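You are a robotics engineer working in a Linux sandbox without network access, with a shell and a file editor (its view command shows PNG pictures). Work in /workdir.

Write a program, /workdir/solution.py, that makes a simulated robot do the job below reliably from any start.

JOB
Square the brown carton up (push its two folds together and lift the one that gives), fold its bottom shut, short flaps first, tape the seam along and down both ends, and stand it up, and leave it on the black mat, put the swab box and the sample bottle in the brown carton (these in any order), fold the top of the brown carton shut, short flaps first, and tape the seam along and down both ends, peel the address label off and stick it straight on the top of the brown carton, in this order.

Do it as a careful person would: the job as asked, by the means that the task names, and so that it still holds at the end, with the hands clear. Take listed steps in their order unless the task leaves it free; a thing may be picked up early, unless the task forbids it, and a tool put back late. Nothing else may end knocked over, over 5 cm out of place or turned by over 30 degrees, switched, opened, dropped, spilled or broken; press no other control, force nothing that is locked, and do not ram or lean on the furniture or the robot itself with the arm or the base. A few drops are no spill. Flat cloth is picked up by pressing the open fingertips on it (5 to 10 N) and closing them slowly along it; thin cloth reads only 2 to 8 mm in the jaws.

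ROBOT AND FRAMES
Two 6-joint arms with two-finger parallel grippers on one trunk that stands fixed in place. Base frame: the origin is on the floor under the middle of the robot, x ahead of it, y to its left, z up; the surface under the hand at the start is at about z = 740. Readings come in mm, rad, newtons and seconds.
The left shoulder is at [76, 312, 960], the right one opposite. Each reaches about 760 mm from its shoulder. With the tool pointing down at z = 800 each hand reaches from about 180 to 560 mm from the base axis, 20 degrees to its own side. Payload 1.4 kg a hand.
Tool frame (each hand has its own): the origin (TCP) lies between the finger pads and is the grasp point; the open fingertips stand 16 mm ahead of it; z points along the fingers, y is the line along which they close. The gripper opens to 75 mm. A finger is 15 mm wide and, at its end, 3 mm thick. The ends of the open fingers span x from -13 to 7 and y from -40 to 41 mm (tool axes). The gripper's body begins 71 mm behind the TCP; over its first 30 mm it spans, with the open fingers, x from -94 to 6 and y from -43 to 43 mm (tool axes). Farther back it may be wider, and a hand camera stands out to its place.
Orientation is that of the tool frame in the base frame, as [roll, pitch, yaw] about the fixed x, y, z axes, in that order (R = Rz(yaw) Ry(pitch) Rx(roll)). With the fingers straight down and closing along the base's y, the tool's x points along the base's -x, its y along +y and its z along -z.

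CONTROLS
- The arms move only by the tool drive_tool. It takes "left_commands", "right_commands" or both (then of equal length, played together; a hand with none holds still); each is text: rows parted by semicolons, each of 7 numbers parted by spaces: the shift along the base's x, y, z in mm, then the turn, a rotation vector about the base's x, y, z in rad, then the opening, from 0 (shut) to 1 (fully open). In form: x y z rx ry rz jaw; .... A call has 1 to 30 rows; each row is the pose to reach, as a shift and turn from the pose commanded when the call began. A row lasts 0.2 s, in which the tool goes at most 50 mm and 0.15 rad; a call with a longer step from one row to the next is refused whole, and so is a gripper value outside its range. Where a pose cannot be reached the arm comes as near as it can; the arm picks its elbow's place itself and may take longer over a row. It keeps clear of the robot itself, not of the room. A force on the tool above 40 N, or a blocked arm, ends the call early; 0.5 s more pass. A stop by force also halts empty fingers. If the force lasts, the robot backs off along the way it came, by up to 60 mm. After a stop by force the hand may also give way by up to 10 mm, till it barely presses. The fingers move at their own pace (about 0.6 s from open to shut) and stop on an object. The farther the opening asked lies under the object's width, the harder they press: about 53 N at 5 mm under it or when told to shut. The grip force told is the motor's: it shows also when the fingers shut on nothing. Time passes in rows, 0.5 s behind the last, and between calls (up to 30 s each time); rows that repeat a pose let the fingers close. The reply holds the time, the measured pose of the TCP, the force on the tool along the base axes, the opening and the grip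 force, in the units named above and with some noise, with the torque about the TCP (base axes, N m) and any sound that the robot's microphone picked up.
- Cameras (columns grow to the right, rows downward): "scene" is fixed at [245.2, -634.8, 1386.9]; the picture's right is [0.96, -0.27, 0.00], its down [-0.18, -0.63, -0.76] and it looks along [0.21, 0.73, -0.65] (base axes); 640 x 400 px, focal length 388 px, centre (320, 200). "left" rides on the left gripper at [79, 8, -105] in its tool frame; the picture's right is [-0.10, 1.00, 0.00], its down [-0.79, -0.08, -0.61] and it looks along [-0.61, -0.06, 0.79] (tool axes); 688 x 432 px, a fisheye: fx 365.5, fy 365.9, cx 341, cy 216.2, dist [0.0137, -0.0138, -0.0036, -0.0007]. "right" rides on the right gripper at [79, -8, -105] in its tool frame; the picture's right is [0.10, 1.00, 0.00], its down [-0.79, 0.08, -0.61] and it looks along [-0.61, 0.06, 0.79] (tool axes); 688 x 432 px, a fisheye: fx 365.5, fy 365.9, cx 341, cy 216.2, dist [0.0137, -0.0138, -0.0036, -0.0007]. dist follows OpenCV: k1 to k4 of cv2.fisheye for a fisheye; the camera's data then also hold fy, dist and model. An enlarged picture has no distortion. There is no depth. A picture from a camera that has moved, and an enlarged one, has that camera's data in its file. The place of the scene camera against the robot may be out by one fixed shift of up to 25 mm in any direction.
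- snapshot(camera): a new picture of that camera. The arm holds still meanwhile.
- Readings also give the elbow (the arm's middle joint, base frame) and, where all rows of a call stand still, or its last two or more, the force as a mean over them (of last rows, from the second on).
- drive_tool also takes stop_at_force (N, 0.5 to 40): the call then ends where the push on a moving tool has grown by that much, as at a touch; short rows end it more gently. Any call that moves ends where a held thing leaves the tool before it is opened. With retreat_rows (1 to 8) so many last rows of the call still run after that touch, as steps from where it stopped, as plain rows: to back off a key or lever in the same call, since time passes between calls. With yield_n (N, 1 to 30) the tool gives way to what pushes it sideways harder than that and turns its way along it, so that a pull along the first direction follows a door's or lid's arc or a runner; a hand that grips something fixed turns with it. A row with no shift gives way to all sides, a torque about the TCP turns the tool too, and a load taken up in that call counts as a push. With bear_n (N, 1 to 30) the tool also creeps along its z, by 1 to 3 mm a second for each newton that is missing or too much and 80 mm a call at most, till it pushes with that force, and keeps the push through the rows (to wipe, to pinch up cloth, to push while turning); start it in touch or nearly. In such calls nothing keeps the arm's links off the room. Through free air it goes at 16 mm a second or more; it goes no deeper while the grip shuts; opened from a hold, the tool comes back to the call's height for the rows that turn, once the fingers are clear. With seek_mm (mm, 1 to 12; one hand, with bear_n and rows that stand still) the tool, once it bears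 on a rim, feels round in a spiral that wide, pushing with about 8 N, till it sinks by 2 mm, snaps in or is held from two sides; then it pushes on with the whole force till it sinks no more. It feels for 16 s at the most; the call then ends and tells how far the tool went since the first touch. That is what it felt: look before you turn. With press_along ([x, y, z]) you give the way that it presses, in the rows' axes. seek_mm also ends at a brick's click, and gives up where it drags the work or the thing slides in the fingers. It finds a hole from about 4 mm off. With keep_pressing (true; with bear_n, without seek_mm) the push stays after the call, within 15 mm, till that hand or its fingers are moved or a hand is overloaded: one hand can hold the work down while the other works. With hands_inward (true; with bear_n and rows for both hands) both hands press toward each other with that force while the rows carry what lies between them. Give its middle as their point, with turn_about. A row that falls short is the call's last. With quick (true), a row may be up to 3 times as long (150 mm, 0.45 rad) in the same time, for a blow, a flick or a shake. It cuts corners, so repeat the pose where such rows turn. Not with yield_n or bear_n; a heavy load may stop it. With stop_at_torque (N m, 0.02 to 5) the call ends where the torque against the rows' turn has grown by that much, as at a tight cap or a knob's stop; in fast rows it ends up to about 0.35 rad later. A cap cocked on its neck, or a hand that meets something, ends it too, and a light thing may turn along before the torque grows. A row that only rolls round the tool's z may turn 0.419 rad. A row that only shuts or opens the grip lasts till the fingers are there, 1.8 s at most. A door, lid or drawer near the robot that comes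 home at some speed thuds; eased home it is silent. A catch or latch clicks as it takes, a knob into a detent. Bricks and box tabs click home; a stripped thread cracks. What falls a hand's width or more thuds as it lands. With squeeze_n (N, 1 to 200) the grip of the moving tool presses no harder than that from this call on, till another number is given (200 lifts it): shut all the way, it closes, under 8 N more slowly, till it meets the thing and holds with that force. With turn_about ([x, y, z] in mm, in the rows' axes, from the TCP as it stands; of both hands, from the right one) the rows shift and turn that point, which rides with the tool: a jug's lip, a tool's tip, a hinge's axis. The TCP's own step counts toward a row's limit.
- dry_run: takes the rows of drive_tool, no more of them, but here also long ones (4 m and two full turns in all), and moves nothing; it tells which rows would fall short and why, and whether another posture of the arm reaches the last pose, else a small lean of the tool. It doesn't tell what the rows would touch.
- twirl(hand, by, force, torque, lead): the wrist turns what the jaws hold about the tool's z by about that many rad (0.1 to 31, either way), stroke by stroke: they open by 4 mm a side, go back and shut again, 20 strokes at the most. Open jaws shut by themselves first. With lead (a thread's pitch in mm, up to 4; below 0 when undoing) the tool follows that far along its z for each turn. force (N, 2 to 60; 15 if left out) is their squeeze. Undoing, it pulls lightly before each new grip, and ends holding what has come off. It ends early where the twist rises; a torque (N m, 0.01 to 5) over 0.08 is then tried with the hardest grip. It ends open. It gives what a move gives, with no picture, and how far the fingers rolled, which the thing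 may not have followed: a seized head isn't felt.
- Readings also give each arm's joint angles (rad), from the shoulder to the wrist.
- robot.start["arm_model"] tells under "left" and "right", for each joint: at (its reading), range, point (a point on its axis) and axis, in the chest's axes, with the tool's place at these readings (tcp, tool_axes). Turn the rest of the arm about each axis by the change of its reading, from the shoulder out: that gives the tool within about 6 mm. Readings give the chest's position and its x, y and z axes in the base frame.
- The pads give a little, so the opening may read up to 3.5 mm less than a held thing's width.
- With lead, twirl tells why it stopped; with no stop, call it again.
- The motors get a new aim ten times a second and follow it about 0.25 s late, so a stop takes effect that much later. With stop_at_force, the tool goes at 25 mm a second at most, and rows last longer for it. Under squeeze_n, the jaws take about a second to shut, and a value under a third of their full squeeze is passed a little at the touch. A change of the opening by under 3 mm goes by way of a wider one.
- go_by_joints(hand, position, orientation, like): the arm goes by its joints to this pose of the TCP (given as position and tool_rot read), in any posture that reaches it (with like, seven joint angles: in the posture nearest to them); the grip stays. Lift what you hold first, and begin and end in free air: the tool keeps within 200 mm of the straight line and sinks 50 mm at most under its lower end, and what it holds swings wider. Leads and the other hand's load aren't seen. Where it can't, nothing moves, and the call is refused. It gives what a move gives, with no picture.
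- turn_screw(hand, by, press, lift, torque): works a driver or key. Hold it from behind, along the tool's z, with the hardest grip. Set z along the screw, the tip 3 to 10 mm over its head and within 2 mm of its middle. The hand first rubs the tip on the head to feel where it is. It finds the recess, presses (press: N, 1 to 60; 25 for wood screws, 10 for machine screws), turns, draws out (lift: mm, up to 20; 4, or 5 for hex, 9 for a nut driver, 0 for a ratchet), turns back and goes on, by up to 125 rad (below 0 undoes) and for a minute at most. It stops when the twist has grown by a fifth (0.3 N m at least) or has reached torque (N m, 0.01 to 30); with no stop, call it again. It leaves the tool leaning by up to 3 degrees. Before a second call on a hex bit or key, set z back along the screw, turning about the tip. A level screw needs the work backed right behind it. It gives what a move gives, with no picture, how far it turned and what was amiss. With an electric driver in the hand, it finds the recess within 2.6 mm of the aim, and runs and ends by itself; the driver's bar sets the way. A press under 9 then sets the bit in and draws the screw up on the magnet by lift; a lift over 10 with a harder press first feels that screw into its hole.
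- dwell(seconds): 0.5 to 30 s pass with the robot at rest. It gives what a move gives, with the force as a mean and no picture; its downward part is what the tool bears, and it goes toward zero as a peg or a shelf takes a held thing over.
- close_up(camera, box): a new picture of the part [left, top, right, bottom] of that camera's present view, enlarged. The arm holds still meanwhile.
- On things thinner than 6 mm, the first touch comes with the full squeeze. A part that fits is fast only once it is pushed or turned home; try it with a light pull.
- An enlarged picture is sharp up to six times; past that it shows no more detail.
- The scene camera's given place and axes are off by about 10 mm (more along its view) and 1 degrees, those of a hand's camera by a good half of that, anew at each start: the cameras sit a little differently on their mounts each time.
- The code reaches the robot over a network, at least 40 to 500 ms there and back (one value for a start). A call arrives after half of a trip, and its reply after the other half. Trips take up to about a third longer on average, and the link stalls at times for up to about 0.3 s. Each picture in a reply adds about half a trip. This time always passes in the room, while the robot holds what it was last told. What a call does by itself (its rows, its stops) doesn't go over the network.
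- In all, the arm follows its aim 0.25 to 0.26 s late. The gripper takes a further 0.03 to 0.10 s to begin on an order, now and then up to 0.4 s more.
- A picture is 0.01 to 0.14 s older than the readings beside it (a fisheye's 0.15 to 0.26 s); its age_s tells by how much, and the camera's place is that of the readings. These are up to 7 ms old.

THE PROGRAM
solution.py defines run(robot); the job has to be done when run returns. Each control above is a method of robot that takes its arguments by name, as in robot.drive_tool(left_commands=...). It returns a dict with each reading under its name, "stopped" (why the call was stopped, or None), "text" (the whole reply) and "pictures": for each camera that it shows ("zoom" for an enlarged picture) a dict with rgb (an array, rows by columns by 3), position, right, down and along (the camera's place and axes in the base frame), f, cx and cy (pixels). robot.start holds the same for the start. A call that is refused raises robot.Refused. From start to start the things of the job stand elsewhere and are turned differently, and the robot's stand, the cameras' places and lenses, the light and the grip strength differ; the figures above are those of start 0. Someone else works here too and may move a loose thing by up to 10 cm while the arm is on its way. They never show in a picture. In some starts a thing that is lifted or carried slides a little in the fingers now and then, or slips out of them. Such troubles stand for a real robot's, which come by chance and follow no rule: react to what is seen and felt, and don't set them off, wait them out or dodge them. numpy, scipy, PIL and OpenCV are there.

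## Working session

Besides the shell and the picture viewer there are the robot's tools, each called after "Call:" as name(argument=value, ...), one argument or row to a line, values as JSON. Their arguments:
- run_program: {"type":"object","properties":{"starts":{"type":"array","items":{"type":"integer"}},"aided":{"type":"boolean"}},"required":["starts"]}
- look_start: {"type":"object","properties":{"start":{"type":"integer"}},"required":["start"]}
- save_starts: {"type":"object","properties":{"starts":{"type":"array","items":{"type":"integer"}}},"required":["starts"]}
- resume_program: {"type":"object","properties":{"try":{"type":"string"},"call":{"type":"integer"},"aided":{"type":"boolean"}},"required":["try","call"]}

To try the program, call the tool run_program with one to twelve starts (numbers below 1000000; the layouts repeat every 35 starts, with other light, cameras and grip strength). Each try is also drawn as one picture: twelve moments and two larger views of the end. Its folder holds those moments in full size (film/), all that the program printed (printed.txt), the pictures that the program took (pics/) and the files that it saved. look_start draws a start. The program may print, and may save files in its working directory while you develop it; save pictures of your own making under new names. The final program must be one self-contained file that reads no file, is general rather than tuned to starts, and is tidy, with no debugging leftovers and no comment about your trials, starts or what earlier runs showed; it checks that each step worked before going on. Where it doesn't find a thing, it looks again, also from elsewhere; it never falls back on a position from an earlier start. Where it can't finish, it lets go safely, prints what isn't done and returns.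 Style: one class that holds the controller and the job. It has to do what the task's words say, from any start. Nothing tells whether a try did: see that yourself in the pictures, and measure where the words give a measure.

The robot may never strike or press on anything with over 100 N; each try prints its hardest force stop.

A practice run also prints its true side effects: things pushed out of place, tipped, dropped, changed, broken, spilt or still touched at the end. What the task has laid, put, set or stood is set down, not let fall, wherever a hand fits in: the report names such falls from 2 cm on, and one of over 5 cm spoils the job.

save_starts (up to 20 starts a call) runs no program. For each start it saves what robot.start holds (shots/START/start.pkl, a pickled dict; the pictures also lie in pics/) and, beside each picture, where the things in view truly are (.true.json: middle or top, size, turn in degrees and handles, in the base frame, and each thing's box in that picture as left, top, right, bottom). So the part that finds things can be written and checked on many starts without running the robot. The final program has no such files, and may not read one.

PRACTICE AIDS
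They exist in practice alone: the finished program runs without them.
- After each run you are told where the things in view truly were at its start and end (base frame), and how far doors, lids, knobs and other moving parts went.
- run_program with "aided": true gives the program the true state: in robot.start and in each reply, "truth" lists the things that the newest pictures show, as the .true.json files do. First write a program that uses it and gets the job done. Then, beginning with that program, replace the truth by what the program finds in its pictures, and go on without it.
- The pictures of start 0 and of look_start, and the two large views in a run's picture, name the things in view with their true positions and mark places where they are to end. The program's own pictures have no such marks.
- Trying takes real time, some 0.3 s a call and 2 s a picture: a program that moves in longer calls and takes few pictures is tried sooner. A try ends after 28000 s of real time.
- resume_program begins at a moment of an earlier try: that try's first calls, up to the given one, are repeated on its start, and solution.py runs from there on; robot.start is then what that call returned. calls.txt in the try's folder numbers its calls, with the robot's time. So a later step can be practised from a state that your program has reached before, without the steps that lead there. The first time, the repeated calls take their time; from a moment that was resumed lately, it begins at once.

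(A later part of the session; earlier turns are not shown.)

```bash
cd /workdir && cat src/d0_survey.py src/d1_square.py src/d2_pick.py
```

```text
    # ------------------------------------------------------------------------- the survey

    def furnish(self, margin=0):
        """Places the furniture round the mat."""
        for name, corners in FURNITURE.items():
            middle, half, axes = solid(self.places["mat"], corners)
            self.solids[name] = [(middle, half + (margin, margin, 0), axes)]

    def survey(self):
        """Calibrates both arms on the flat carton and the mat."""
        for arm in self.arms.values():
            arm.fix, arm.apexes = NO_FIX, None
        self.solids = {}
        for heading in (0, 25, -25, None):
            view = self.snap("right")
            flat = self.fit([view], SHAPES["flat"], (420, -50, 0), (250, 250, 90))[0]
            right, seen = fill([view], SHAPES["flat"], flat)
            if right > 0.75 and seen > 0.3:
                break
            if heading is None:
                raise RuntimeError("the flat carton is not in sight")
            self.travel("right", aim((280, -200 + 4 * heading, 990), rz(heading) @ ry(-12) @ DOWN, 1), hold=1)
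        self.places["mat"], self.places["flat"], self.sightings = flat * (1, 1, 0), flat, []
        self.furnish(70)
        self.solids["things"] = [solid(flat * (1, 1, 0), block(600, 900, TABLE, 830))]
        views = []
        for hand in ("right", "left"):
            self.park(OTHER[hand])
            for count in range(9):
                view = self.peer(hand, at(self.places["flat"], 750 * Z), (330, 450), (45, 88), novelty=25,
                                 ignore=["things"])
                self.place_on_flat(view)
                views.append(view)
                if count >= 3:
                    self.find_apexes(hand, [view for view in views if view.hand == hand])
                if self.register(view, ["flat"], (14, 7, 4), (12, 3)):
                    self.places["flat"] = self.calibrate(self.places["flat"])
                if self.arms[hand].apexes is not None:
                    break
        for view in views:
            view.eye = self.eye(view.hand, view.q)
        self.places["mat"] = self.find_mat(views, self.places["flat"] * (1, 1, 0))
        for _ in range(2):
            self.sightings = []
            placed = [view for view in views if self.register(view, ["mat", "flat"], (12, 6, 3), (6, 1.5))]
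            if len(placed) < 5:
                raise RuntimeError("the mat's edges are not clear in the pictures")
            self.places["flat"] = self.sighted_flat = self.calibrate(self.places["flat"])
            for view in views:
                view.eye = self.eye(view.hand, view.q)
        self.furnish()
        self.places["flat"] = self.right_way_round(views, self.places["flat"])
        for hand, side in SIDES.items():
            views.append(self.look(hand, at(self.places["mat"], (40, 270 * side, 770)), ignore=["things"]))
        for name, (_, middle, spread) in HAUNTS.items():
            self.note(name, self.fit(views, SHAPES[name], self.places["mat"] + middle, spread, 4000)[0])
        del self.solids["things"]
        self.note("carton", self.places["flat"], SHAPES["flat"][0][1])
        self.places["carton"] = at(self.places["flat"], 70 * Y) + self.places["flat"] * Z
        self.views = views

    def find_mat(self, views, near):
        """The place where most of the mat's rim shows a step from dark to pale."""
        points, normals = RIMS["mat"][:2]

        def score(places):
            sides = [at(places[:, None], points + off * normals) for off in (-7, 7)]
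            total = 0
            for view in views:
                inner, outer = (sample(evidence(view, "dark"), project(view.eye, side).clip(-1, WIDTH)) for side in sides)
                total = total + np.minimum(inner, -outer).clip(0).sum(1)
            return total

        return climb(score, near, (130, 130, 3), self.rng, 2500)[0]

    @staticmethod
    def right_way_round(views, flat):
        """Of the flat carton's two headings, the one that has the slots between its upper flaps at its left."""
        def slots(place):
            lines = grid(np.arange(22, 39, 2), np.r_[-112:-59:4, 60:113:4], [751])[:, (1, 0, 2)].reshape(9, -1, 3)
            depth = 0
            for view in views:
                pixels = project(view.eye, at(place, lines)).clip(-1, WIDTH)
                clear = sample(view.hidden.astype(np.float32), pixels).max(0) == 0
                light = sample(view.light, pixels)[:, clear].sum(1)
                depth += np.median(light) - light.min()
            return depth

        return max((vec(*flat[:2], wrap(flat[2] + turn)) for turn in (0, 180)), key=slots)

    def place_on_flat(self, view):
        """Turns a picture's camera pose until the flat carton's silhouette fits."""
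        local = (at(self.places["flat"], SHAPES["flat"][0][1]) - view.eye[0]) @ view.eye[1]
        toward = unit(local.mean(0))

        def score(changes):
            moved = (local - changes[:, None, 3:] * toward) @ spin(changes[:, :3])
            return cover(view, "brown", project((ZERO, np.eye(3)), moved[:, None]))

        change = climb(score, np.zeros(4), (10, 10, 10, 30), self.rng)[0]
        view.eye = view.eye[0] + view.eye[1] @ toward * change[3], view.eye[1] @ spin(change[:3])

    # ------------------------------------------------------------------------- squaring

    def clear_of_things(self, place, points, ignore=()):
        """The gap between points of the carton at these places and the other things."""
        return box_gap(at(place[..., None, :], points), 0, self.obstacles(("carton", *ignore)))

    def views_of(self, place, height, inwards=((-180, 180),) * 2):
        """A picture of the carton from each hand."""
        return [self.look(hand, at(place, height * Z), distance=(350, 450), steep=(30, 62), inward=inward)
                for hand, inward in zip(SIDES, inwards)]

    def see_tube(self, near, *shapes):
        """Finds the untaped carton; gives its place, the angle by which it is open, and which shape it has."""
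        views = self.views_of(near, 790 if not shapes else 840)
        fits = {shape: climb(lambda x: match(views, [("brown", shape(x[:, 3:].clip(0, 135)), 1)], x[:, :3]),
                             np.r_[near, 65], (100, 100, 30, 68), self.rng, 3000, 13)
                for shape in shapes or [lying_tube]}
        shape = max(fits, key=lambda shape: fits[shape][1])
        place, angle = fits[shape][0][:3], fits[shape][0][3].clip(0, 135)
        self.note("carton", place, shape(angle))
        self.trace(shape.__name__, views, [("brown", shape(angle), 1)], place, angle)
        return place, angle, shape

    def squaring_leeway(self, x, y, yaw, along, pitch, left_lean, right_lean):
        place = vec(x, y, yaw)

        def tip(side, y, z, lean):
            return on(place, vec(along, y, z), leaning(side, pitch, lean), 0)

        ways = {"left": [tip(1, END + 16, 745, left_lean)],
                "right": [tip(-1, -258, 745, right_lean), tip(-1, -58, 872, 10)]}
        for hand, side in SIDES.items():
            ways[hand].append(pinch(place, side, vec(-38, 0, 790), 25, 20))
        walls = np.vstack([grid(np.linspace(-120, 120, 7), [y], [z]) for y, z in ((-243, 748), (END, 748), (130, 815))])
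        on_table = x - (self.places["mat"][0] - 95)
        return np.minimum(self.leeway(ways, ["carton"]), np.minimum(self.clear_of_things(place, walls), on_table + 25))

    def squaring_hands(self, place):
        """Where along the folds the tips push, the hands' pitch and leans, and the leeway that this leaves."""
        return self.choose(lambda *hands: self.squaring_leeway(*(place + 0 * hands[0][:, None]).T, *hands),
                           *SQUARING_HANDS, 14)

    def align_flat(self, place):
        """Drags the flat carton until it can be opened where it lies; gives its place."""
        mat = self.places["mat"]
        bounds = (*place[:2], 0), (mat[0] - 70, mat[1] - 60, -18), (mat[0] + 90, mat[1] + 170, 18)
        site, best = self.choose(self.squaring_leeway, *np.hstack([bounds, SQUARING_HANDS]), 20)
        for drags in range(12):
            leeway = self.squaring_hands(place)[1]
            self.trace("site", site, best, place, leeway)
            if abs(place[2]) < 20 and leeway > min(10, best - 3) - drags:
                return place
            place = self.see_tube(self.drag(place, site[:3]))[0]
        raise RuntimeError("the flat carton does not come to a place where it can be opened")

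    def drag(self, place, site):
        """Slides the flat carton toward a site under both hands' fingertips; gives where it should then be."""
        start, site = (at(spot, (0, -70, 0)) + spot * Z for spot in (place, site))
        outline = np.vstack([rim(*FLAT_SIZE, 748)[0][::5], SHAPES["flat"][0][1][:4]])
        tight = max(0, 15 - self.clear_of_things(start, outline))

        def tips(side, goal, pitch, lean, share, z=753, force=0):
            line = (start + share * (goal - start)) * (1, 1, 0) + (share - 0.5) * (goal - start) * Z
            return aim(at(line, (0, 90 * side, z)), leaning(side, pitch, lean), 0, -force * Z)

        def leeway(x, y, yaw, pitch, lean):
            goal = vec(x, y, yaw)
            ways = both(lambda side: [tips(side, goal, pitch, lean, share) for share in (0, 1)])
            gaps = [self.clear_of_things(start + share * (goal - start), outline) + tight * (1 - share)
                    for share in (0.25, 0.5, 0.75, 1)]
            return np.minimum(self.leeway(ways, ["carton"]), np.min(gaps, 0))

        low, high = start - (120, 120, 45), start + (120, 120, 45)
        *goal, pitch, lean = self.choose(leeway, (*site.clip(low, high), 10, 12), (*low, 5, 10), (*high, 45, 45), 12)[0]
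        goal = np.array(goal)
        self.trace("drag", start, goal, pitch, lean)
        self.bring(**both(lambda side: tips(side, goal, pitch, lean, 0, 790)))
        self.move(10, 1, **both(lambda side: [tips(side, goal, pitch, lean, 0, force=force) for force in (0, 5)]))
        self.move(10, 2, **both(lambda side: [tips(side, goal, pitch, lean, share, force=5)
                                              for share in (0.25, 0.5, 0.75, 1, 1.1)]))
        self.move(15, **both(lambda side: tips(side, goal, pitch, lean, 1.1, 790)))
        return at(goal, (0, 70, 0)) + goal * Z

    def square(self):
        """Opens the flat carton and bends its walls past square, so that they spring back to square."""
        place, angle, _ = self.see_tube(self.places["carton"])
        for higher in (0, -1.5, 1.5, 0, -2.5):
            if angle > 78:
                return
            if angle < 25:
                place = self.align_flat(place)
            self.open_tube(place, angle if angle > 12 else 0, higher)
            place, angle, _ = self.see_tube(place)
        if angle <= 78:
            raise RuntimeError("the carton does not stay open")

    def open_tube(self, place, angle, higher):
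        """Pushes the two folds together, lifts the one that gives, then squeezes on until the walls are past square.

        The flat carton gives only where the edges of both fingertips bear on the creases, between the two boards.
        """
        along, pitch, *leans = self.squaring_hands(place)[0]
        levels = np.array([745.0, 745.0])

        def squeeze(angle, push, tilt=0, rise=0, off=0, down=0):
            """Both folds, the carton being open by that angle and tilted up at its left."""
            slope = angle - tilt
            left = vec(along, -96 + 200 * cos(tilt) + off - rise ** 2 / 400, levels[0] + 200 * sin(tilt) + rise)
            right = vec(along, -104 - 140 * cos(slope) - off, levels[1] + 140 * sin(slope) - angle / 20)
            force = push * unit(right - left)
            return {"left": on(place, left, leaning(1, pitch, leans[0]), 0, force - down * Z),
                    "right": on(place, right, leaning(-1, pitch, max(10, leans[1] - angle / 4)), 0, -force - down * Z)}

        def arc(*angles):
            return [squeeze(angle, np.interp(angle, (30, 50, 70, 90), (13, 8.5, 6.5, 5))) for angle in angles]

        def play(*stages, hold=1):
            """Gives the distance between the fingertips."""
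            self.move(8, hold, **{hand: [stage[hand] for stage in stages] for hand in SIDES})
            return norm(self.where("left") - self.where("right"))

        def amiss(span, angle):
            """By how much the fingertips are farther apart than the folds should be."""
            return span - shut + 340 - np.hypot(200 + 140 * cos(angle), 140 * sin(angle))

        beside, shut = squeeze(angle, 0, off=12), 337
        self.bring(**{hand: shifted(target, 45 * Z) for hand, target in beside.items()})
        self.reach(**{hand: shifted(target, 10 * Z) for hand, target in beside.items()})
        if angle == 0:
            play(squeeze(0, 0, off=12, down=8), hold=2)
            tips = np.array([self.where(hand) for hand in SIDES])
            steps = (MAT_TOP - TABLE) * (np.abs(tips[:, 1] - self.places["mat"][1]) > MAT_SIZE[1] / 2 - 3)
            rises = np.array([3.8, 8 + higher]) - 5 * sin(np.array(leans)) - 6 * sin(pitch)
            levels = np.minimum(tips[:, 2] + steps, 744.5) + np.maximum(rises, 1.2)
            self.trace("floor", along, pitch, leans, steps, list(levels * 10))
            for off in (12, 12, 7, 2, -3):
                play(squeeze(0, 0, off=off))
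                self.trace("near", off)
                levels += [1.2 * (norm(self.lag(hand)) > 7) for hand in SIDES]
                for hand in SIDES:
                    self.trim(hand, touching=rz(place[2]) @ Y, gain=0.7)
            shut = play(squeeze(0, 5), squeeze(0, 12))
            self.trace("touch", shut)
            play(squeeze(0, 12, rise=20), squeeze(0, 25, rise=28), squeeze(0, 26, rise=40), hold=3)
            self.trace("lift")
            span = play(squeeze(0, 17, rise=50), squeeze(10, 16, rise=25), squeeze(20, 15), *arc(35), hold=2)
            self.trace("rock", span, amiss(span, 35))
            if not -14 < amiss(span, 35) < 8:
                play(squeeze(20, 8), squeeze(8, 6), squeeze(0, 3), squeeze(0, 0, off=15))
                return
        else:
            play(beside, squeeze(angle, 5))
        for step in range(max(50, int(angle) // 20 * 20 + 30), 111, 20):
            span = play(*arc(step - 10, step))
            self.trace("arc", step, amiss(span, step))
            if step < 60 and amiss(span, step) < -18:
                play(squeeze(step, 0, off=20))
                return
        play(squeeze(122, 6, 8), squeeze(134, 6, 16), hold=35)
        self.trace("over")
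        play(squeeze(122, 3, 8), squeeze(110, 2), squeeze(98, 1), squeeze(86, 0), squeeze(84, 0, off=12))
        self.trace("off")

    # ------------------------------------------------------------------------- picking and placing

    def locate(self, hand, name):
        """Finds a thing anew in the hand's view, or else from elsewhere; tells whether the hand is still over it."""
        before, view = self.places[name], self.snap(hand)
        turn, shape = min(HAUNTS[name][2][2], 90), SHAPES[name]
        for count, spread in enumerate((130, 150, 300, 450)):
            for far in (25, spread):
                place = self.fit([view], shape, before, (far, far, turn * far / spread), 2000, 0.001)[0]
                right, seen = fill([view], shape[:2], place)[0], fill([view], shape[:1], place)[1]
                self.trace("locate " + name, [view], name, place, place - before, right, seen)
                if right > (0.75 if far < spread else 0.6) and seen > 0.3:
                    self.note(name, place)
                    return count == 0 and (np.abs(place - before) < (20, 20, 12)).all()
            view = self.look(hand, at(before, 770 * Z), novelty=25, ignore=[name])
        raise RuntimeError("the %s is not in sight" % name)

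    def pick(self, hand, name, plan):
        """Picks a thing up; the plan gives the TCP and the tool's axes in the thing's frame."""
        narrow, squeeze, (least, most) = GRIPS[name]
        self.park(OTHER[hand])
        for _ in range(6):
            point, R = plan()
            leeway = self.grasp_leeway(hand, name, self.places[name], point, R)
            opening = narrow + np.clip((leeway - 4) / 37.5, 0, 0.2)
            if leeway < -8:
                raise RuntimeError("there is no room to grip the %s" % name)

            def grasp(height):
                return over(on(self.places[name], point, R, opening, point=ZERO), SIDES[hand], height)

            self.travel(hand, grasp(100), hold=1)
            if not self.locate(hand, name):
                continue
            self.reach(within=3, **{hand: grasp(48)})
            if not self.locate(hand, name):
                continue
            self.reach(within=2.5, **{hand: grasp(36)})
            self.reach(9, 2.5, **{hand: grasp(0)})
            width = self.grip(hand, 0, squeeze)
            self.trace("grip " + name, width, leeway)
            if least < width < most:
                self.take(hand, name, point, R)
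                lifts = 33 * Z + np.vstack([ZERO, rz(np.arange(0, 360, 45)) @ (20 * X)])
                room = self.room(hand, self.joints(hand, shifted(grasp(0), lifts))[0])
                self.move(12, **{hand: shifted(grasp(0), lifts[np.minimum(room, 10).argmax()], 0)})
                return
            self.grip(hand, opening)
            self.move(**{hand: grasp(60)})
        raise RuntimeError("the %s cannot be gripped" % name)

    def take(self, hand, name, point, R):
        """From now on the thing counts as a part of the hand."""
        arm = self.arms[hand]
        arm.held, arm.cargo = (name, point, R), np.c_[(BALLS[name][:, :3] - point) @ R, BALLS[name][:, 3]]
        arm.weight, arm.balance = GUN_WEIGHT * (name == "gun"), (GUN_BALANCE - point) @ R
        self.solids.pop(name, None)
        self.homes.setdefault(name, self.places[name])

    def release(self, hand, jaw):
        arm = self.arms[hand]
        arm.held, arm.cargo, arm.weight = None, np.zeros((0, 4)), 0
        self.drive({hand: [self.order(hand, arm.goal)]}, {hand: [arm.jaw]}, 1)
        self.grip(hand, jaw)

    def put(self, hand, place):
        """Sets what the hand holds down on the table."""
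        name, point, R = self.arms[hand].held
        target = on(place, point, R, point=ZERO)
        self.travel(hand, shifted(target, 35 * Z))
        self.reach(within=4, **{hand: shifted(target, 16 * Z)})
        self.move(6, 1, **{hand: shifted(target, -2 * Z)})
        self.release(hand, GRIPS[name][0])
        self.move(20, **{hand: [shifted(target, 30 * Z), over(target, SIDES[hand], 70)]})
        self.note(name, place)
        self.trace("put " + name, place)

    def grasp_leeway(self, hand, name, place, point, R):
        grasp = on(place, point, R, GRIPS[name][0], point=ZERO)
        return self.leeway({hand: [grasp, shifted(grasp, 35 * Z), over(grasp, SIDES[hand], 100)]}, [name])

    def free_spot(self, name, place):
        """The gap that a thing at these places has to all else, and to the table's edges."""
        mat, balls = self.places["mat"], BALLS[name]
        gap = box_gap(at(place[..., None, :], balls[:, :3]), balls[:, 3], self.obstacles([name]))
        return np.minimum(gap, np.minimum(place[..., 0] - mat[0] + 125, mat[1] + 345 - place[..., 1]))

    def plan_stage(self, grips):
        """A spot near the gun's own where the right hand can take it in these ways, out of the carton's way."""
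        mat, home = self.places["mat"], self.homes["gun"]
        way = np.linspace(self.places["carton"], self.taping_site(), 3)
        self.solids["site"] = [solid(place, block(235, 2 * END, TABLE, 790)) for place in way]
        self.solids["site"].append(solid(way[-1], block(2 * SIDE, 2 * END, TABLE, 956)))

        def leeway(x, y, yaw):
            place = vec(x, y, yaw)
            return np.min([self.free_spot("gun", place)]
                          + [self.grasp_leeway("right", "gun", place, *grip) for grip in grips], 0)

        plans = [self.choose(leeway, (*home[:2], 60 * way), (mat[0] - 90, mat[1] - 480, 80 * way - 45),
                             (mat[0] + 190, mat[1] - 200, 80 * way + 45), 22) for way in (1, -1)]
        del self.solids["site"]
        self.trace("plan", *plans)
        return max(plans, key=lambda plan: min(plan[1], 20))[0]

    def butt_grip(self):
        """The grip on the gun's butt, pitched as far as the arm needs where the gun lies and where it belongs."""
        def grip(pitch):
            return BY_THE_BUTT[0], leaning(-1, pitch, 0)

        def leeway(pitch):
            places = self.places["gun"], self.homes.get("gun", self.places["gun"])
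            return np.min([self.grasp_leeway("right", "gun", place, *grip(pitch)) for place in places], 0)

        return grip(self.choose(leeway, [0], [0], [30], 15)[0][0])

    def stage_gun(self):
        """Turns the gun round on the table, so that the hand can take it by the neck."""
        self.pick("right", "gun", self.butt_grip)
        self.stage = self.plan_stage([self.arms["right"].held[1:], BY_THE_NECK])
        self.put("right", self.stage)

    def return_gun(self):
        self.pick("right", "gun", self.butt_grip)
        self.put("right", self.homes["gun"])
        self.locate("right", "gun")
        off = self.places["gun"] - self.homes["gun"]
        if norm(off[:2]) > 25 or abs(wrap(off[2])) > 15:
            raise RuntimeError("the tape gun is not back in its place")
```

```bash
cd /workdir && cat src/d5_tape.py src/d6_load.py src/d9_work.py src/e_run.py src/hook.py
```

```text
    # ------------------------------------------------------------------------- taping

    def roller(self, y, z, slant, force=ZERO):
        """The gun's roller over the carton's seam; at a slant of 90 the gun hangs straight down."""
        return on(self.places["carton"], vec(0, y, z), rx(90 - slant) @ leaning(-1, 90, 0), None, force, ROLLER)

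    def roll(self, y, z, slant, press=ZERO, pull=ZERO, speed=7):
        """Moves the roller while it presses on the carton and pulls at the tape; gives what was heard."""
        heard = self.move(speed, 1, right=self.roller(y, z, slant, press + pull))
        self.trace("roll", y, z, slant, self.lag("right", ROLLER), np.degrees(self.pose("right").R[:, 2] @ rz(self.places["carton"][2]))[1:], heard)
        self.trim("right", ROLLER, rz(self.places["carton"][2]) @ unit(press), 0.6)
        return heard

    def hold_down(self, target, hints=()):
        """Presses the left hand's tips on the carton; gives the way by which it came."""
        way = self.travel("left", shifted(target, 65 * Z), hints=hints)
        self.reach(within=3, left=shifted(target, 55 * Z))
        self.move(8, 2, left=[target, pressing(target, -22 * Z)])
        self.trace("hold", self.lag("left"))
        return way

    def tape_lengths(self, top):
        """How much tape the latest pictures show on both sides of the seam: along it, down the left and right ends."""
        place, across, down = self.places["carton"], (-7, 7), np.arange(top - 1, top - 44, -2)
        lengths = []
        for normal, points in ((Z, grid(across, np.arange(1 - END, END, 2), [top])), (Y, grid(across, [END], down)),
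                               (-Y, grid(across, [-END], down))):
            spots = at(place, points).reshape(2, -1, 3)
            taped = np.zeros(spots.shape[:2], bool)
            for view in self.views:
                if unit(view.eye[0] - spots[0, 0]) @ rz(place[2]) @ normal > 0.2:
                    taped |= sample(evidence(view, "gaudy"), project(view.eye, spots).clip(-1, WIDTH)) > 0
            lengths.append(2 * int(taped.all(0).sum()))
        self.trace("plan", "tape", lengths)
        return np.array(lengths)

    def check_tape(self, top):
        """Glare or a slanting view may hide the tape, so an end that shows too little is looked at again."""
        self.see_carton(block(2 * SIDE, 2 * END, MAT_TOP, top))
        for again in (True, True, False):
            short = self.tape_lengths(top) < (170, 30, 30)
            if not short.any():
                return
            for (hand, side), missing in zip(SIDES.items(), short[0] | short[1:]):
                if again and missing:
                    self.views.append(self.look(hand, at(self.places["carton"], (0, side * END, top - 20)), novelty=25,
                                                distance=(230, 380), steep=(30, 55), inward=(55, 115)))
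        raise RuntimeError("the tape does not cover the seam and both ends")

    def taping_reach(self, top):
        """The gun's slant for the left end, and the least slack that the right arm has on its whole way."""
        slants = np.arange(170, 134, -5.0)
        slack = np.min([self.joints("right", self.roller(END + y, top + z, slants))[1]
                        for y, z in ((15, 12), (15, -70), (28, -45))], 0)
        ends = (-END - 45, top - 50, 62), (-END - 12, top - 56, 62), (END + 22, top + 18, 140), (END + 57, top + 60, 110)
        return (slants[np.argmax(np.minimum(slack, 7))],
                min(slack.max(), *(self.joints("right", self.roller(*end))[1] for end in ends)))

    def tape(self, top):
        """Runs one strip up the right end, along the seam and down the left end, and cuts it."""
        if self.grasp_leeway("right", "gun", self.places["gun"], *BY_THE_NECK) < -5:
            self.stage_gun()
        self.pick("right", "gun", lambda: BY_THE_NECK)
        self.travel("right", self.roller(-END - 45, top - 50, 62))
        hold = on(self.places["carton"], top * Z, rz(-90) @ leaning(1, 45, 0), 0.9)
        self.hold_down(hold)
        self.tape_up(top)
        self.move(12, left=[hold, shifted(hold, 30 * Z)])
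        self.travel("left", vec(25, -15, 105, 78, 0, 0), 0)
        slant = self.taping_reach(top)[0]
        self.tape_along(top, slant)
        self.tape_down(top, slant)
        self.put("right", self.stage)
        self.check_tape(top)

    def tape_up(self, top):
        """Sticks the tape to the right end, rolls up it, and lifts the roller over the edge onto the seam."""
        wall, level = -END - ROLLER_RADIUS, top + ROLLER_RADIUS
        for _ in range(2):
            self.roll(wall - 20, top - 56, 62, speed=15)
        for force in (5.5, 7, 8.5):
            self.roll(wall, top - 56, 62, force * Y, speed=5)
            if "rip" in self.roll(wall, top - 36, 62, force * Y, Z, 5):
                break
        else:
            raise RuntimeError("the tape does not stick")
        self.roll(wall, top - 13, 62, 5.5 * Y, 1.5 * Z, 5)
        self.roll(wall - 2, top, 62, speed=5)
        self.roll(wall - 2, level + 10, 62)
        self.roll(14 - END, level + 10, 62)
        self.roll(16 - END, level, 62, -5 * Z, 0.5 * Y, 5)
        if "rip" not in self.roll(45 - END, level, 62, -7 * Z, 1.5 * Y):
            raise RuntimeError("the tape does not follow the roller")

    def tape_along(self, top, slant):
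        """Rolls along the seam and past the far edge, and slants the gun for the way down."""
        level = top + ROLLER_RADIUS
        for y, now in zip(np.linspace(75 - END, END - 12, 5), (75, 90, 105, 120, 130)):
            heard = self.roll(y, level, now, -7 * Z, 1.5 * Y, 10)
        if "rip" not in heard:
            raise RuntimeError("the tape does not follow the roller")
        self.roll(END - 10, level + 5, 135)
        self.roll(END + 22, level + 5, 140)
        self.roll(END + 22, top - 10, slant)

    def tape_down(self, top, slant):
        """Rolls down the left end while the left arm reaches over the right one and holds the carton; then cuts."""
        place, wall = self.places["carton"], END + ROLLER_RADIUS

        def hold(x, y, heading, pitch, roll):
            return on(place, vec(x, y, top), rz(heading) @ leaning(1, pitch, 0) @ rz(roll), 0)

        def leeway(*settings):
            return self.leeway({"left": [hold(*settings), shifted(hold(*settings), 65 * Z)]}, ["carton"], True)

        settings, gap = self.choose(leeway, (0, 0, -40, 35, 0), (-30, -60, -90, 10, -90), (30, 40, 10, 45, 90), 35)
        self.trace("plan", slant, settings, gap)
        arch = [(a, *rest, 0, 0) for a in (25, -15, -45) for rest in ((-25, 75, 45), (-5, 50, 45), (15, 40, 55))]
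        way = self.hold_down(hold(*settings), arch)
        for depth in (13, 28, 45):
            self.roll(wall, top - depth, slant, -5.5 * Y, -2 * Z, 5)
        self.roll(wall + 14, top - 45, slant)
        self.move(12, left=[hold(*settings), shifted(hold(*settings), 65 * Z)])
        self.travel("left", way[0], hints=[*way, *arch])
        self.move(15, right=[self.roller(wall + 25, top - 40, 135), self.roller(wall + 45, top + 60, 110)])

    # ------------------------------------------------------------------------- filling

    @staticmethod
    def stowing(name, place, pitch, low, high):
        """The way of the left hand with a thing, from above the carton's flaps down to its floor."""
        if name == "box":
            stages = ((6, 980, high), (14, 886, (low + high) / 2), (22, 826, low), (22, 786, low))
            return [on(place, vec(x, 0, z + 0.1 * low), ry(-tilt) @ rz(-90) @ leaning(1, pitch, 0), point=ZERO)
                    for x, z, tilt in stages]
        stages = ((-20, 1008, 1), (-28, 919, 0.5), (-35, 874, 0), (-35, 824, 0))
        return [on(place, vec(x, 0, z), leaning(1, pitch + share * (high - pitch), 0), point=ZERO)
                for x, z, share in stages]

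    def stowing_leeway(self, name, *settings):
        return 3 * np.min([self.joints("left", target)[1] for target in self.stowing(name, *settings)], 0)

    def loading_site(self):
        """The free place on the mat, nearest to the taping site, where the left hand reaches down into the carton."""
        mat = self.places["mat"]

        def leeway(x, y, yaw):
            site = vec(x, y, yaw)
            overhang = np.maximum(mat[0] - 66 - x, y - mat[1] - 85)
            return np.min([self.site_leeway(site) - 5, self.stowing_leeway("box", site, 0, 18, 34), 25 - 0.6 * overhang,
                           self.stowing_leeway("bottle", site, 10, 0, 34)], 0)

        site, leeway = self.choose(leeway, self.places["carton"], (mat[0] - 90, mat[1] - 85, -12),
                                   (mat[0] + 66, mat[1] + 120, 8))
        self.trace("plan", site, leeway)
        return site

    def plan_grip(self, name, free):
        """The left hand's grip on the box or the bottle, and its leeway; unless free, one that suits the carton."""
        place, (off, height) = self.places[name], HANDLES[name]
        toward = wrap(atan(place[1] - 300, place[0] - 60) - place[2])

        def grip(heading, pitch, lean, along):
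            return vec(along * cos(heading), along * sin(heading), height), rz(heading) @ leaning(1, pitch, lean)

        def plan(heading, pitch, turn, lean, along):
            return self.choose(lambda *settings: self.grasp_leeway("left", name, place, *grip(*settings)),
                               (heading, pitch, 0, off), (heading - turn, 0, -lean, off - 1.8 * along),
                               (heading + turn, 60 if free else 12, lean, off + along), 12)

        if name == "bottle":
            plans = [plan(toward, 10, 100, 0, 0)]
        else:
            plans = [plan(heading, 0, 0, 16 * free, 26 * free)
                     for heading in sorted((0, 180), key=lambda heading: abs(wrap(heading - toward)))]
        settings, leeway = max(plans, key=lambda plan: min(plan[1], 10))
        self.trace("plan", name, free, settings, leeway)
        return grip(*settings), leeway

    def fetch(self, *names):
        """Moves to a handier spot what cannot be gripped upright where it stands."""
        for name in names:
            if self.plan_grip(name, False)[1] < 3:
                self.pick("left", name, lambda: self.plan_grip(name, True)[0])
                self.put("left", self.near_spot())

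    def inside(self, name):
        """Looks down into the carton; tells whether the thing's colour shows there."""
        place = self.places["carton"]
        view = self.look("left", at(place, 790 * Z), distance=(300, 400), steep=(76, 88))
        opening = project(view.eye, at(place, block(140, 200, BOTTOM, BOTTOM)[:4])).astype(np.int32)
        within = cv2.fillConvexPoly(np.zeros((HEIGHT, WIDTH), np.uint8), opening, 1) > 0
        count = (evidence(view, "green" if name == "box" else "shaded blue")[within] > 0).sum()
        self.trace("inside", [view], [("brown", TALL, 1)], place, count)
        return count > 150

    def stow(self, name):
        """Puts a thing down in the carton."""
        if name not in self.solids and self.inside(name):
            return
        self.fetch(name)
        self.pick("left", name, lambda: self.plan_grip(name, False)[0])
        place, pitch = self.places["carton"], np.degrees(np.arcsin(-self.arms["left"].held[2][2, 0]))
        tilts, leeway = self.choose(lambda *tilts: self.stowing_leeway(name, place, pitch, *tilts),
                                    (10, 20), (8, 10), (22, 40))
        self.trace("plan", tilts, leeway)
        way = self.stowing(name, place, pitch, *tilts)
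        self.travel("left", way[0])
        for target in way[:3]:
            self.reach(15, 3, left=target)
            self.trace("stow")
        self.move(6, 2, left=way[3])
        self.trace("down", self.lag("left"))
        self.release("left", 0.72 if name == "box" else 0.66)
        self.move(15, 1, left=way[2::-1])
        self.trace("out")
        if not self.inside(name):
            raise RuntimeError("the %s is not in the carton" % name)

    def near_spot(self):
        """A free spot for what the left hand holds, where it can be taken again with an upright grip."""
        mat, (name, point, R) = self.places["mat"], self.arms["left"].held
        upright = rz(atan(R[1, 1], R[0, 1]) - 90) @ leaning(1, 8, 0)

        def leeway(x, y, yaw):
            place = vec(x, y, yaw)
            return np.min([self.free_spot(name, place) - 10]
                          + [self.grasp_leeway("left", name, place, point, axes) for axes in (R, upright)], 0)

        spot, leeway = self.choose(leeway, (430, mat[1] + 280, 0), (280, mat[1] + 245, -180), (520, mat[1] + 340, 180))
        self.trace("plan", spot, leeway)
        return spot

    # ------------------------------------------------------------------------- the job

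    def bring_to_taping_site(self):
        self.see_carton(TALL)
        self.slide(self.taping_site(), TALL)

    def settle_on_mat(self):
        """Slides the carton in if a corner stands over the mat's edge."""
        place, mat = self.places["carton"], self.places["mat"]
        if (np.abs(at(place, SHUT) - mat * (1, 1, 0))[:, :2] > np.array(MAT_SIZE) / 2 - 1).any():
            self.slide(mat + (place - mat).clip((-45, -65, 0), (45, 65, 0)), SHUT, (12, 12, 6))

    def close(self, top):
        self.fold_long(top)
        self.tape(top)

    def steps(self):
        return [("survey the table", self.survey),
                ("bring the contents near", lambda: self.fetch(*HANDLES)),
                ("square the carton up", self.square),
                ("lay the tape gun ready", self.stage_gun),
                ("stand the carton on end", self.stand),
                ("fold the short bottom flaps", lambda: self.fold_short(BOTTOM)),
                ("fold and tape the long bottom flaps", lambda: self.close(BOTTOM)),
                ("stand the carton up", self.turn_over),
                ("put the swab box in", lambda: self.stow("box")),
                ("put the sample bottle in", lambda: self.stow("bottle")),
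                ("slide the carton back", self.bring_to_taping_site),
                ("fold the short top flaps", lambda: self.fold_short(TOP)),
                ("fold and tape the long top flaps", lambda: self.close(TOP)),
                ("leave the carton on the mat", self.settle_on_mat),
                ("put the tape gun back", self.return_gun),
                ("stick the label on", self.label)]

    def withdraw(self, hand):
        """Stops pressing, frees fingers that are shut on the carton and lifts the hand out of the things."""
        arm, pose = self.arms[hand], self.pose(hand)
        arm.goal, arm.force, arm.bias = arm.q, ZERO, np.zeros(6)
        if arm.held and arm.width < GRIPS[arm.held[0]][2][0] - 4:
            name = arm.held[0]
            self.places[name] = vec(*pose.p[:2], self.places[name][2])
            self.release(hand, 0)
        elif not len(arm.cargo) and arm.jaw == 0 and arm.width > 2:
            self.release(hand, min(1, arm.width / 75 + 0.2))
        lifts = aim(pose.p + np.arange(0, 180, 15)[:, None] * Z, pose.R, point=ZERO)
        q, slack = self.joints(hand, lifts)
        enough = (self.room(hand, q, ignore=["arm"]) > 12) | np.r_[slack[1:] < 0, True]
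        self.move(10, **{hand: aim(lifts.p[enough.argmax()], pose.R, point=ZERO)})

    def put_away(self, hand):
        """Sets what the hand holds down where it came from, and parks the arm."""
        arm = self.arms[hand]
        if arm.held:
            self.put(hand, self.places[arm.held[0]])
        self.park(hand)
        self.rest(hand)

    def recover(self):
        """Brings both arms to rest, clear of everything."""
        if "mat" in self.places:
            for _ in range(3):
                if all([self.attempt(lambda: action(hand)) for action in (self.withdraw, self.put_away) for hand in SIDES]):
                    return

    @staticmethod
    def attempt(action):
        try:
            action()
        except Exception as trouble:
            print("Trouble:", trouble)
            return False
        return True

    def give_up(self):
        """Leaves the label on its feeder and the gun in its place."""
        if len(self.arms["left"].cargo) and not self.arms["left"].held:
            self.travel("left", on(self.places["label"], vec(-50, -20, 880), leaning(1, 58, 0) @ rz(-90)))
            self.release("left", 0.5)
        if "gun" in self.homes and abs(wrap(self.places["gun"][2] - self.homes["gun"][2])) > 15:
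            self.return_gun()

    def work(self):
        """Takes the steps in turn; each looks at how things stand, so that one that fails can be begun again."""
        steps = self.steps()
        for number, (_, step) in enumerate(steps):
            for _ in range(4):
                if self.attempt(step):
                    break
                self.recover()
            else:
                self.attempt(self.give_up)
                print("Not done: " + "; ".join(name for name, _ in steps[number:]))
                break
        self.recover()

def run(robot):
    Packer(robot).work()
RESUME, FIRST, LAST = None, 0, 99
def _attempt(action):
    try: action()
    except Exception as e:
        print('TROUBLE', '<'.join(f.name for f in traceback.extract_tb(e.__traceback__)[:0:-1] if f.name not in ('<lambda>','go')), repr(e)[:150]); _attempt.n += 1
        if not isinstance(e, RuntimeError): print(*traceback.format_exc().splitlines()[-7:], sep='\n')
        return False
    return True
_attempt.n = 0
Packer.attempt = staticmethod(_attempt)
def run(robot):
    sys.stdout = open('log.txt', 'w', buffering=1); t0 = time.process_time()
    if RESUME: self = dload(robot, RESUME)
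    else:
        self = Packer(robot); self.n = 0; self.T = {t['name']: t for t in robot.start.get('truth') or []}
        self.lensinfo = {h: {k: v for k, v in robot.start['pictures'][h].items() if k != 'rgb'} for h in SIDES}
    def wrapped(k, name, step):
        def go():
            step(); dsave(self, 'step%d' % k); print('DONE', k, name, 'call', self.n, 'time', self.reply['time'])
            if k == 0: surveyed(self)
        return name, go
    steps = [wrapped(k, *s) for k, s in enumerate(self.steps()) if FIRST <= k <= LAST]
    Packer.steps = lambda self: steps
    self.work()
    print('END calls', self.n, 'cpu %.0f' % (time.process_time() - t0), 'time', self.reply['time'], 'troubles', _attempt.n)
def surveyed(self):
    V = self.views
    S = [(n, self.places[n]) for n in ('mat', 'flat', 'gun', 'box', 'bottle', 'label')]; draw(self, V, S, 'survey')
    if 'black mat' not in self.T: return
    o = ['mat' + fmt(self.places['mat'] - vec(*self.T['black mat']['top'][:2], 0)), 'flat' + fmt(self.places['flat'] - tplace(self, 'brown carton', (70, 0, 0), 90)), 'apex', *[fmt((a.apexes - project(a.mount, APEXES)).ravel()) if a.apexes is not None else None for a in self.arms.values()]]
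    for n, tn, dy in (('gun', 'red tape gun', 0), ('box', 'swab box', 0), ('bottle', 'sample bottle', 0), ('label', 'address label', 90)):
        p = self.places[n]; e = p - tplace(self, tn, dyaw=dy); e[2] = wrap(e[2], 180 if n == 'box' else 360) * (n != 'bottle'); o.append(n + fmt(e))
    print(*o)
```

```bash
cd /workdir; ls runs | tail -8; ls runs/084_start8 runs/085_start8 runs/085_start8/pics | head -50; grep -n -i "out of reach" -r runs/083_start2/*.txt | cut -c1-600 | head -5; cat src/z_dev.py | cut -c1-220
```

```text
082_start5
082_start8
083_start1
083_start2
083_start5
083_start8
084_start8
085_start8
runs/084_start8:
calls.txt
film.png
printed.txt
probe.png
solution.py

runs/085_start8:
calls.txt
film.png
printed.txt
probe.png
solution.py
runs/083_start2/log.txt:182:   [362] right hand out of reach, approached as far as the arm can: row 1 (row 1: the arm can't take that pose from this posture; short by 0.0 mm and 0.052 rad) (10 -22 118 74 0.1 -0.3) (-2.4 44 93 37 -0.6 -12) (10 -22 118 74 0.1 -0.3) (-2.5 44 93 37 -0.5 -12)
runs/083_start2/log.txt:183:TROUBLE drive<grip<release<put<return_gun<give_up RuntimeError('a move was cut short: out of reach')


# ================================================================ DEV
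import sys, pickle, time, traceback
np.set_printoptions(precision=1, suppress=True, linewidth=200)
_call = Packer.call
SHAPES['mat'] = [('dark', block(*MAT_SIZE, MAT_TOP, MAT_TOP), 1)]
def _dcall(self, control, **a):
    self.n += 1; q0 = [x.q for x in self.arms.values()]
    try: r = _call(self, control, **a)
    except Exception as e:
        print('   REFUSED', self.n, control, str(e)[:200]); raise
    for t in r.get('truth') or []: self.T[t['name']] = dict(t, n=self.n)
    known = ('stops so far', 'time', 'left_', 'right_', 'chest', 'left joints allow', 'right joints allow', 'taken')
    for l in r['text'].split('\n'):
        if l and not l.startswith(known) and 'times; it has' not in l and 'heard: rip' != l.strip(): print('   [%d] %s' % (self.n, l[:230]), *([fmt(x) for x in q0 + [a.q for a in self.arms.values()]] if not l.startswith(
    return r
Packer.call = _dcall
def rel(self, p):
    """true base position -> my frame"""
    M = self.T['black mat']['top']; p = np.array(p, float)
    return at(self.places['mat'], p - (M[0], M[1], 0))
def tplace(self, name, off=(0, 0, 0), dyaw=0):
    t = self.T.get(name)
    if t is None or 'black mat' not in self.T: return np.full(3, np.nan)
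    p = rel(self, np.array(t['centre']) + rz(t['yaw']) @ np.array(off, float))
    return vec(p[0], p[1], wrap(t['yaw'] + dyaw + self.places['mat'][2]))
def draw(self, views, shapes, name, scale=.5):
    ims = []
    for v in views:
        im = v.rgb[..., ::-1].clip(0, 255).astype('u1').copy(); im[v.hidden] = im[v.hidden] // 2 + np.array([40, 0, 40], 'u1')
        for shape, place in shapes:
            for k, c, w in (SHAPES[shape] if isinstance(shape, str) else shape):
                if w > 0: cv2.polylines(im, [cv2.convexHull(project(v.eye, at(place, c)).clip(-3e3, 3e3).round().astype('i4'))], True, (0, 255, 0), 1, cv2.LINE_AA)
        ims.append(cv2.resize(im[20:520, 60:940], None, fx=scale, fy=scale, interpolation=cv2.INTER_AREA))
    while len(ims) > 4 and len(ims) % 4: ims.append(ims[0] * 0)
    cv2.imwrite(name + '.jpg', np.vstack([np.hstack(ims[i:i + 4]) for i in range(0, len(ims), 4)]))
def dsave(self, name):
    d = {k: v for k, v in self.__dict__.items() if k not in ('robot', 'views')}
    d['arms'] = {h: {k: v for k, v in vars(a).items() if k != 'lens'} for h, a in self.arms.items()}
    d['lensinfo'] = self.lensinfo
    pickle.dump(d, open(name + '.pkl', 'wb'))
def dload(robot, path):
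    d = pickle.load(open(path, 'rb')); self = Packer.__new__(Packer); self.__dict__.update(d); self.robot = robot
    self.arms = {h: SimpleNamespace(**a) for h, a in d['arms'].items()}
    for h, p in d['lensinfo'].items():
        self.arms[h].lens = cv2.fisheye.initUndistortRectifyMap(np.array([[p['f'], 0, p['cx']], [0, p['fy'], p['cy']], [0, 0, 1]]), np.array(p['dist'], float), np.eye(3), np.array([[FOCAL, 0, MIDDLE[0]], [0, FOCAL, MIDDL
    return self
def cstate(self):
    o = []
    for n, t in sorted(self.T.items()):
        if n.startswith('brown carton ') and 'now' in t and n.split()[2] + n.split()[3] != 'rightwall' and n.split()[2] + n.split()[3] != 'backwall' and (abs(t['now']) > 2.5):
            o.append(''.join(x[0] for x in n.split()[2:4]).upper() + ('=' if t.get('n') == self.n else '~') + '%d' % t['now'])
    t = self.T.get('address label')
    if t and t.get('n') == self.n and 'gun' in self.places and self.n > 300 and len(self.arms['left'].cargo) + (abs(t['centre'][2] - 815) > 1): o = ['L', fmt(rel(self, t['centre'])), 'y%d t%d' % (t['yaw'], t['tilt']), fm
    t = self.T.get('brown carton')
    return ('C%s%s y%d t%d ' % ('=' if t.get('n') == self.n else '~', rel(self, t['centre']).round().astype(int), t['yaw'], t['tilt']) if t else '') + ' '.join(o)
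def fmt(x):
    if isinstance(x, (np.ndarray, list, tuple)): return '(' + ' '.join(fmt(y) for y in x) + ')'
    return '%.0f' % x if isinstance(x, (float, np.floating)) and abs(x) > 3 else '%.1f' % x if isinstance(x, (float, np.floating)) else str(x)
def keep(self, tag, views, place):
    V = [dict(hand=v.hand, eye=v.eye, png=cv2.imencode('.jpg', v.rgb.clip(0, 255).astype('u1'), [1, 97, 7, 0x111111])[1], hidden=np.packbits(v.hidden),
              off=[float(np.median((t - u)[200:300, 400:600])) for t, u in zip(tones_of(v.rgb), (v.red, v.yellow, v.light))]) for v in views]
    T = {n: (t, rel(self, t.get('centre') or t.get('top'))) for n, t in self.T.items() if 'black mat' in self.T and (t.get('centre') or t.get('top'))}
    pickle.dump(dict(V=V, T=T, place=place, n=self.n, mat=self.places['mat']), open('k%02d_%s.pkl' % (self.sheet, tag.replace(' ', '_')), 'wb'))
def tones_of(rgb):
    tone = np.log(cv2.GaussianBlur(rgb, (0, 0), 0.9) + 2); return tone[..., 0] - tone[..., 1], tone[..., 1] - tone[..., 2], tone.mean(2)
def unkeep(path):
    d = pickle.load(open(path, 'rb')); V = []
    for v in d['V']:
        rgb = cv2.imdecode(v['png'], 1).astype('f4'); r, y, l = (t - np.float32(o) for t, o in zip(tones_of(rgb), v['off']))
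        V.append(SimpleNamespace(hand=v['hand'], eye=v['eye'], rgb=rgb, red=r, yellow=y, light=l, hidden=np.unpackbits(v['hidden']).reshape(HEIGHT, WIDTH) > 0, maps={}, sums={}))
    d['V'] = V; return SimpleNamespace(**d)
def trace(self, tag, *a):
    if a and isinstance(a[0], list) and isinstance(a[0][0], SimpleNamespace):
        self.sheet = getattr(self, 'sheet', 0) + 1
        draw(self, a[0], [(a[1], a[2]), ('mat', self.places['mat'])], 'v%02d_%s' % (self.sheet, tag.replace(' ', '_'))); keep(self, tag, a[0], a[2]); a = a[2:]
        print(self.n, tag, *map(fmt, a), cstate(self) if 'black mat' in self.T else ''); return
    if tag in ('site', 'drag', 'plan'): print(self.n, tag, *map(fmt, a)); return
    print(self.n, tag, *map(fmt, a), *('%s%s F%s' % (h[0], fmt(self.where(h)), fmt(np.round(self.reply[h + '_ft_force']).astype(int))) for h in SIDES), cstate(self) if 'black mat' in self.T else '')
Packer.trace = trace
_move = Packer.move
FINE = False
def _dmove(self, speed=30, hold=0, **ways):
    if not FINE: return _move(self, speed, hold, **ways)
    ways = {h: w if isinstance(w, list) else [w] for h, w in ways.items()}; heard = ''
    for k in range(max(map(len, ways.values()))):
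        heard += _move(self, speed, hold, **{h: w[min(k, len(w) - 1)] for h, w in ways.items()}); self.trace('  fine')
    return heard
Packer.move = _dmovels: cannot access 'runs/085_start8/pics': No such file or directory
```

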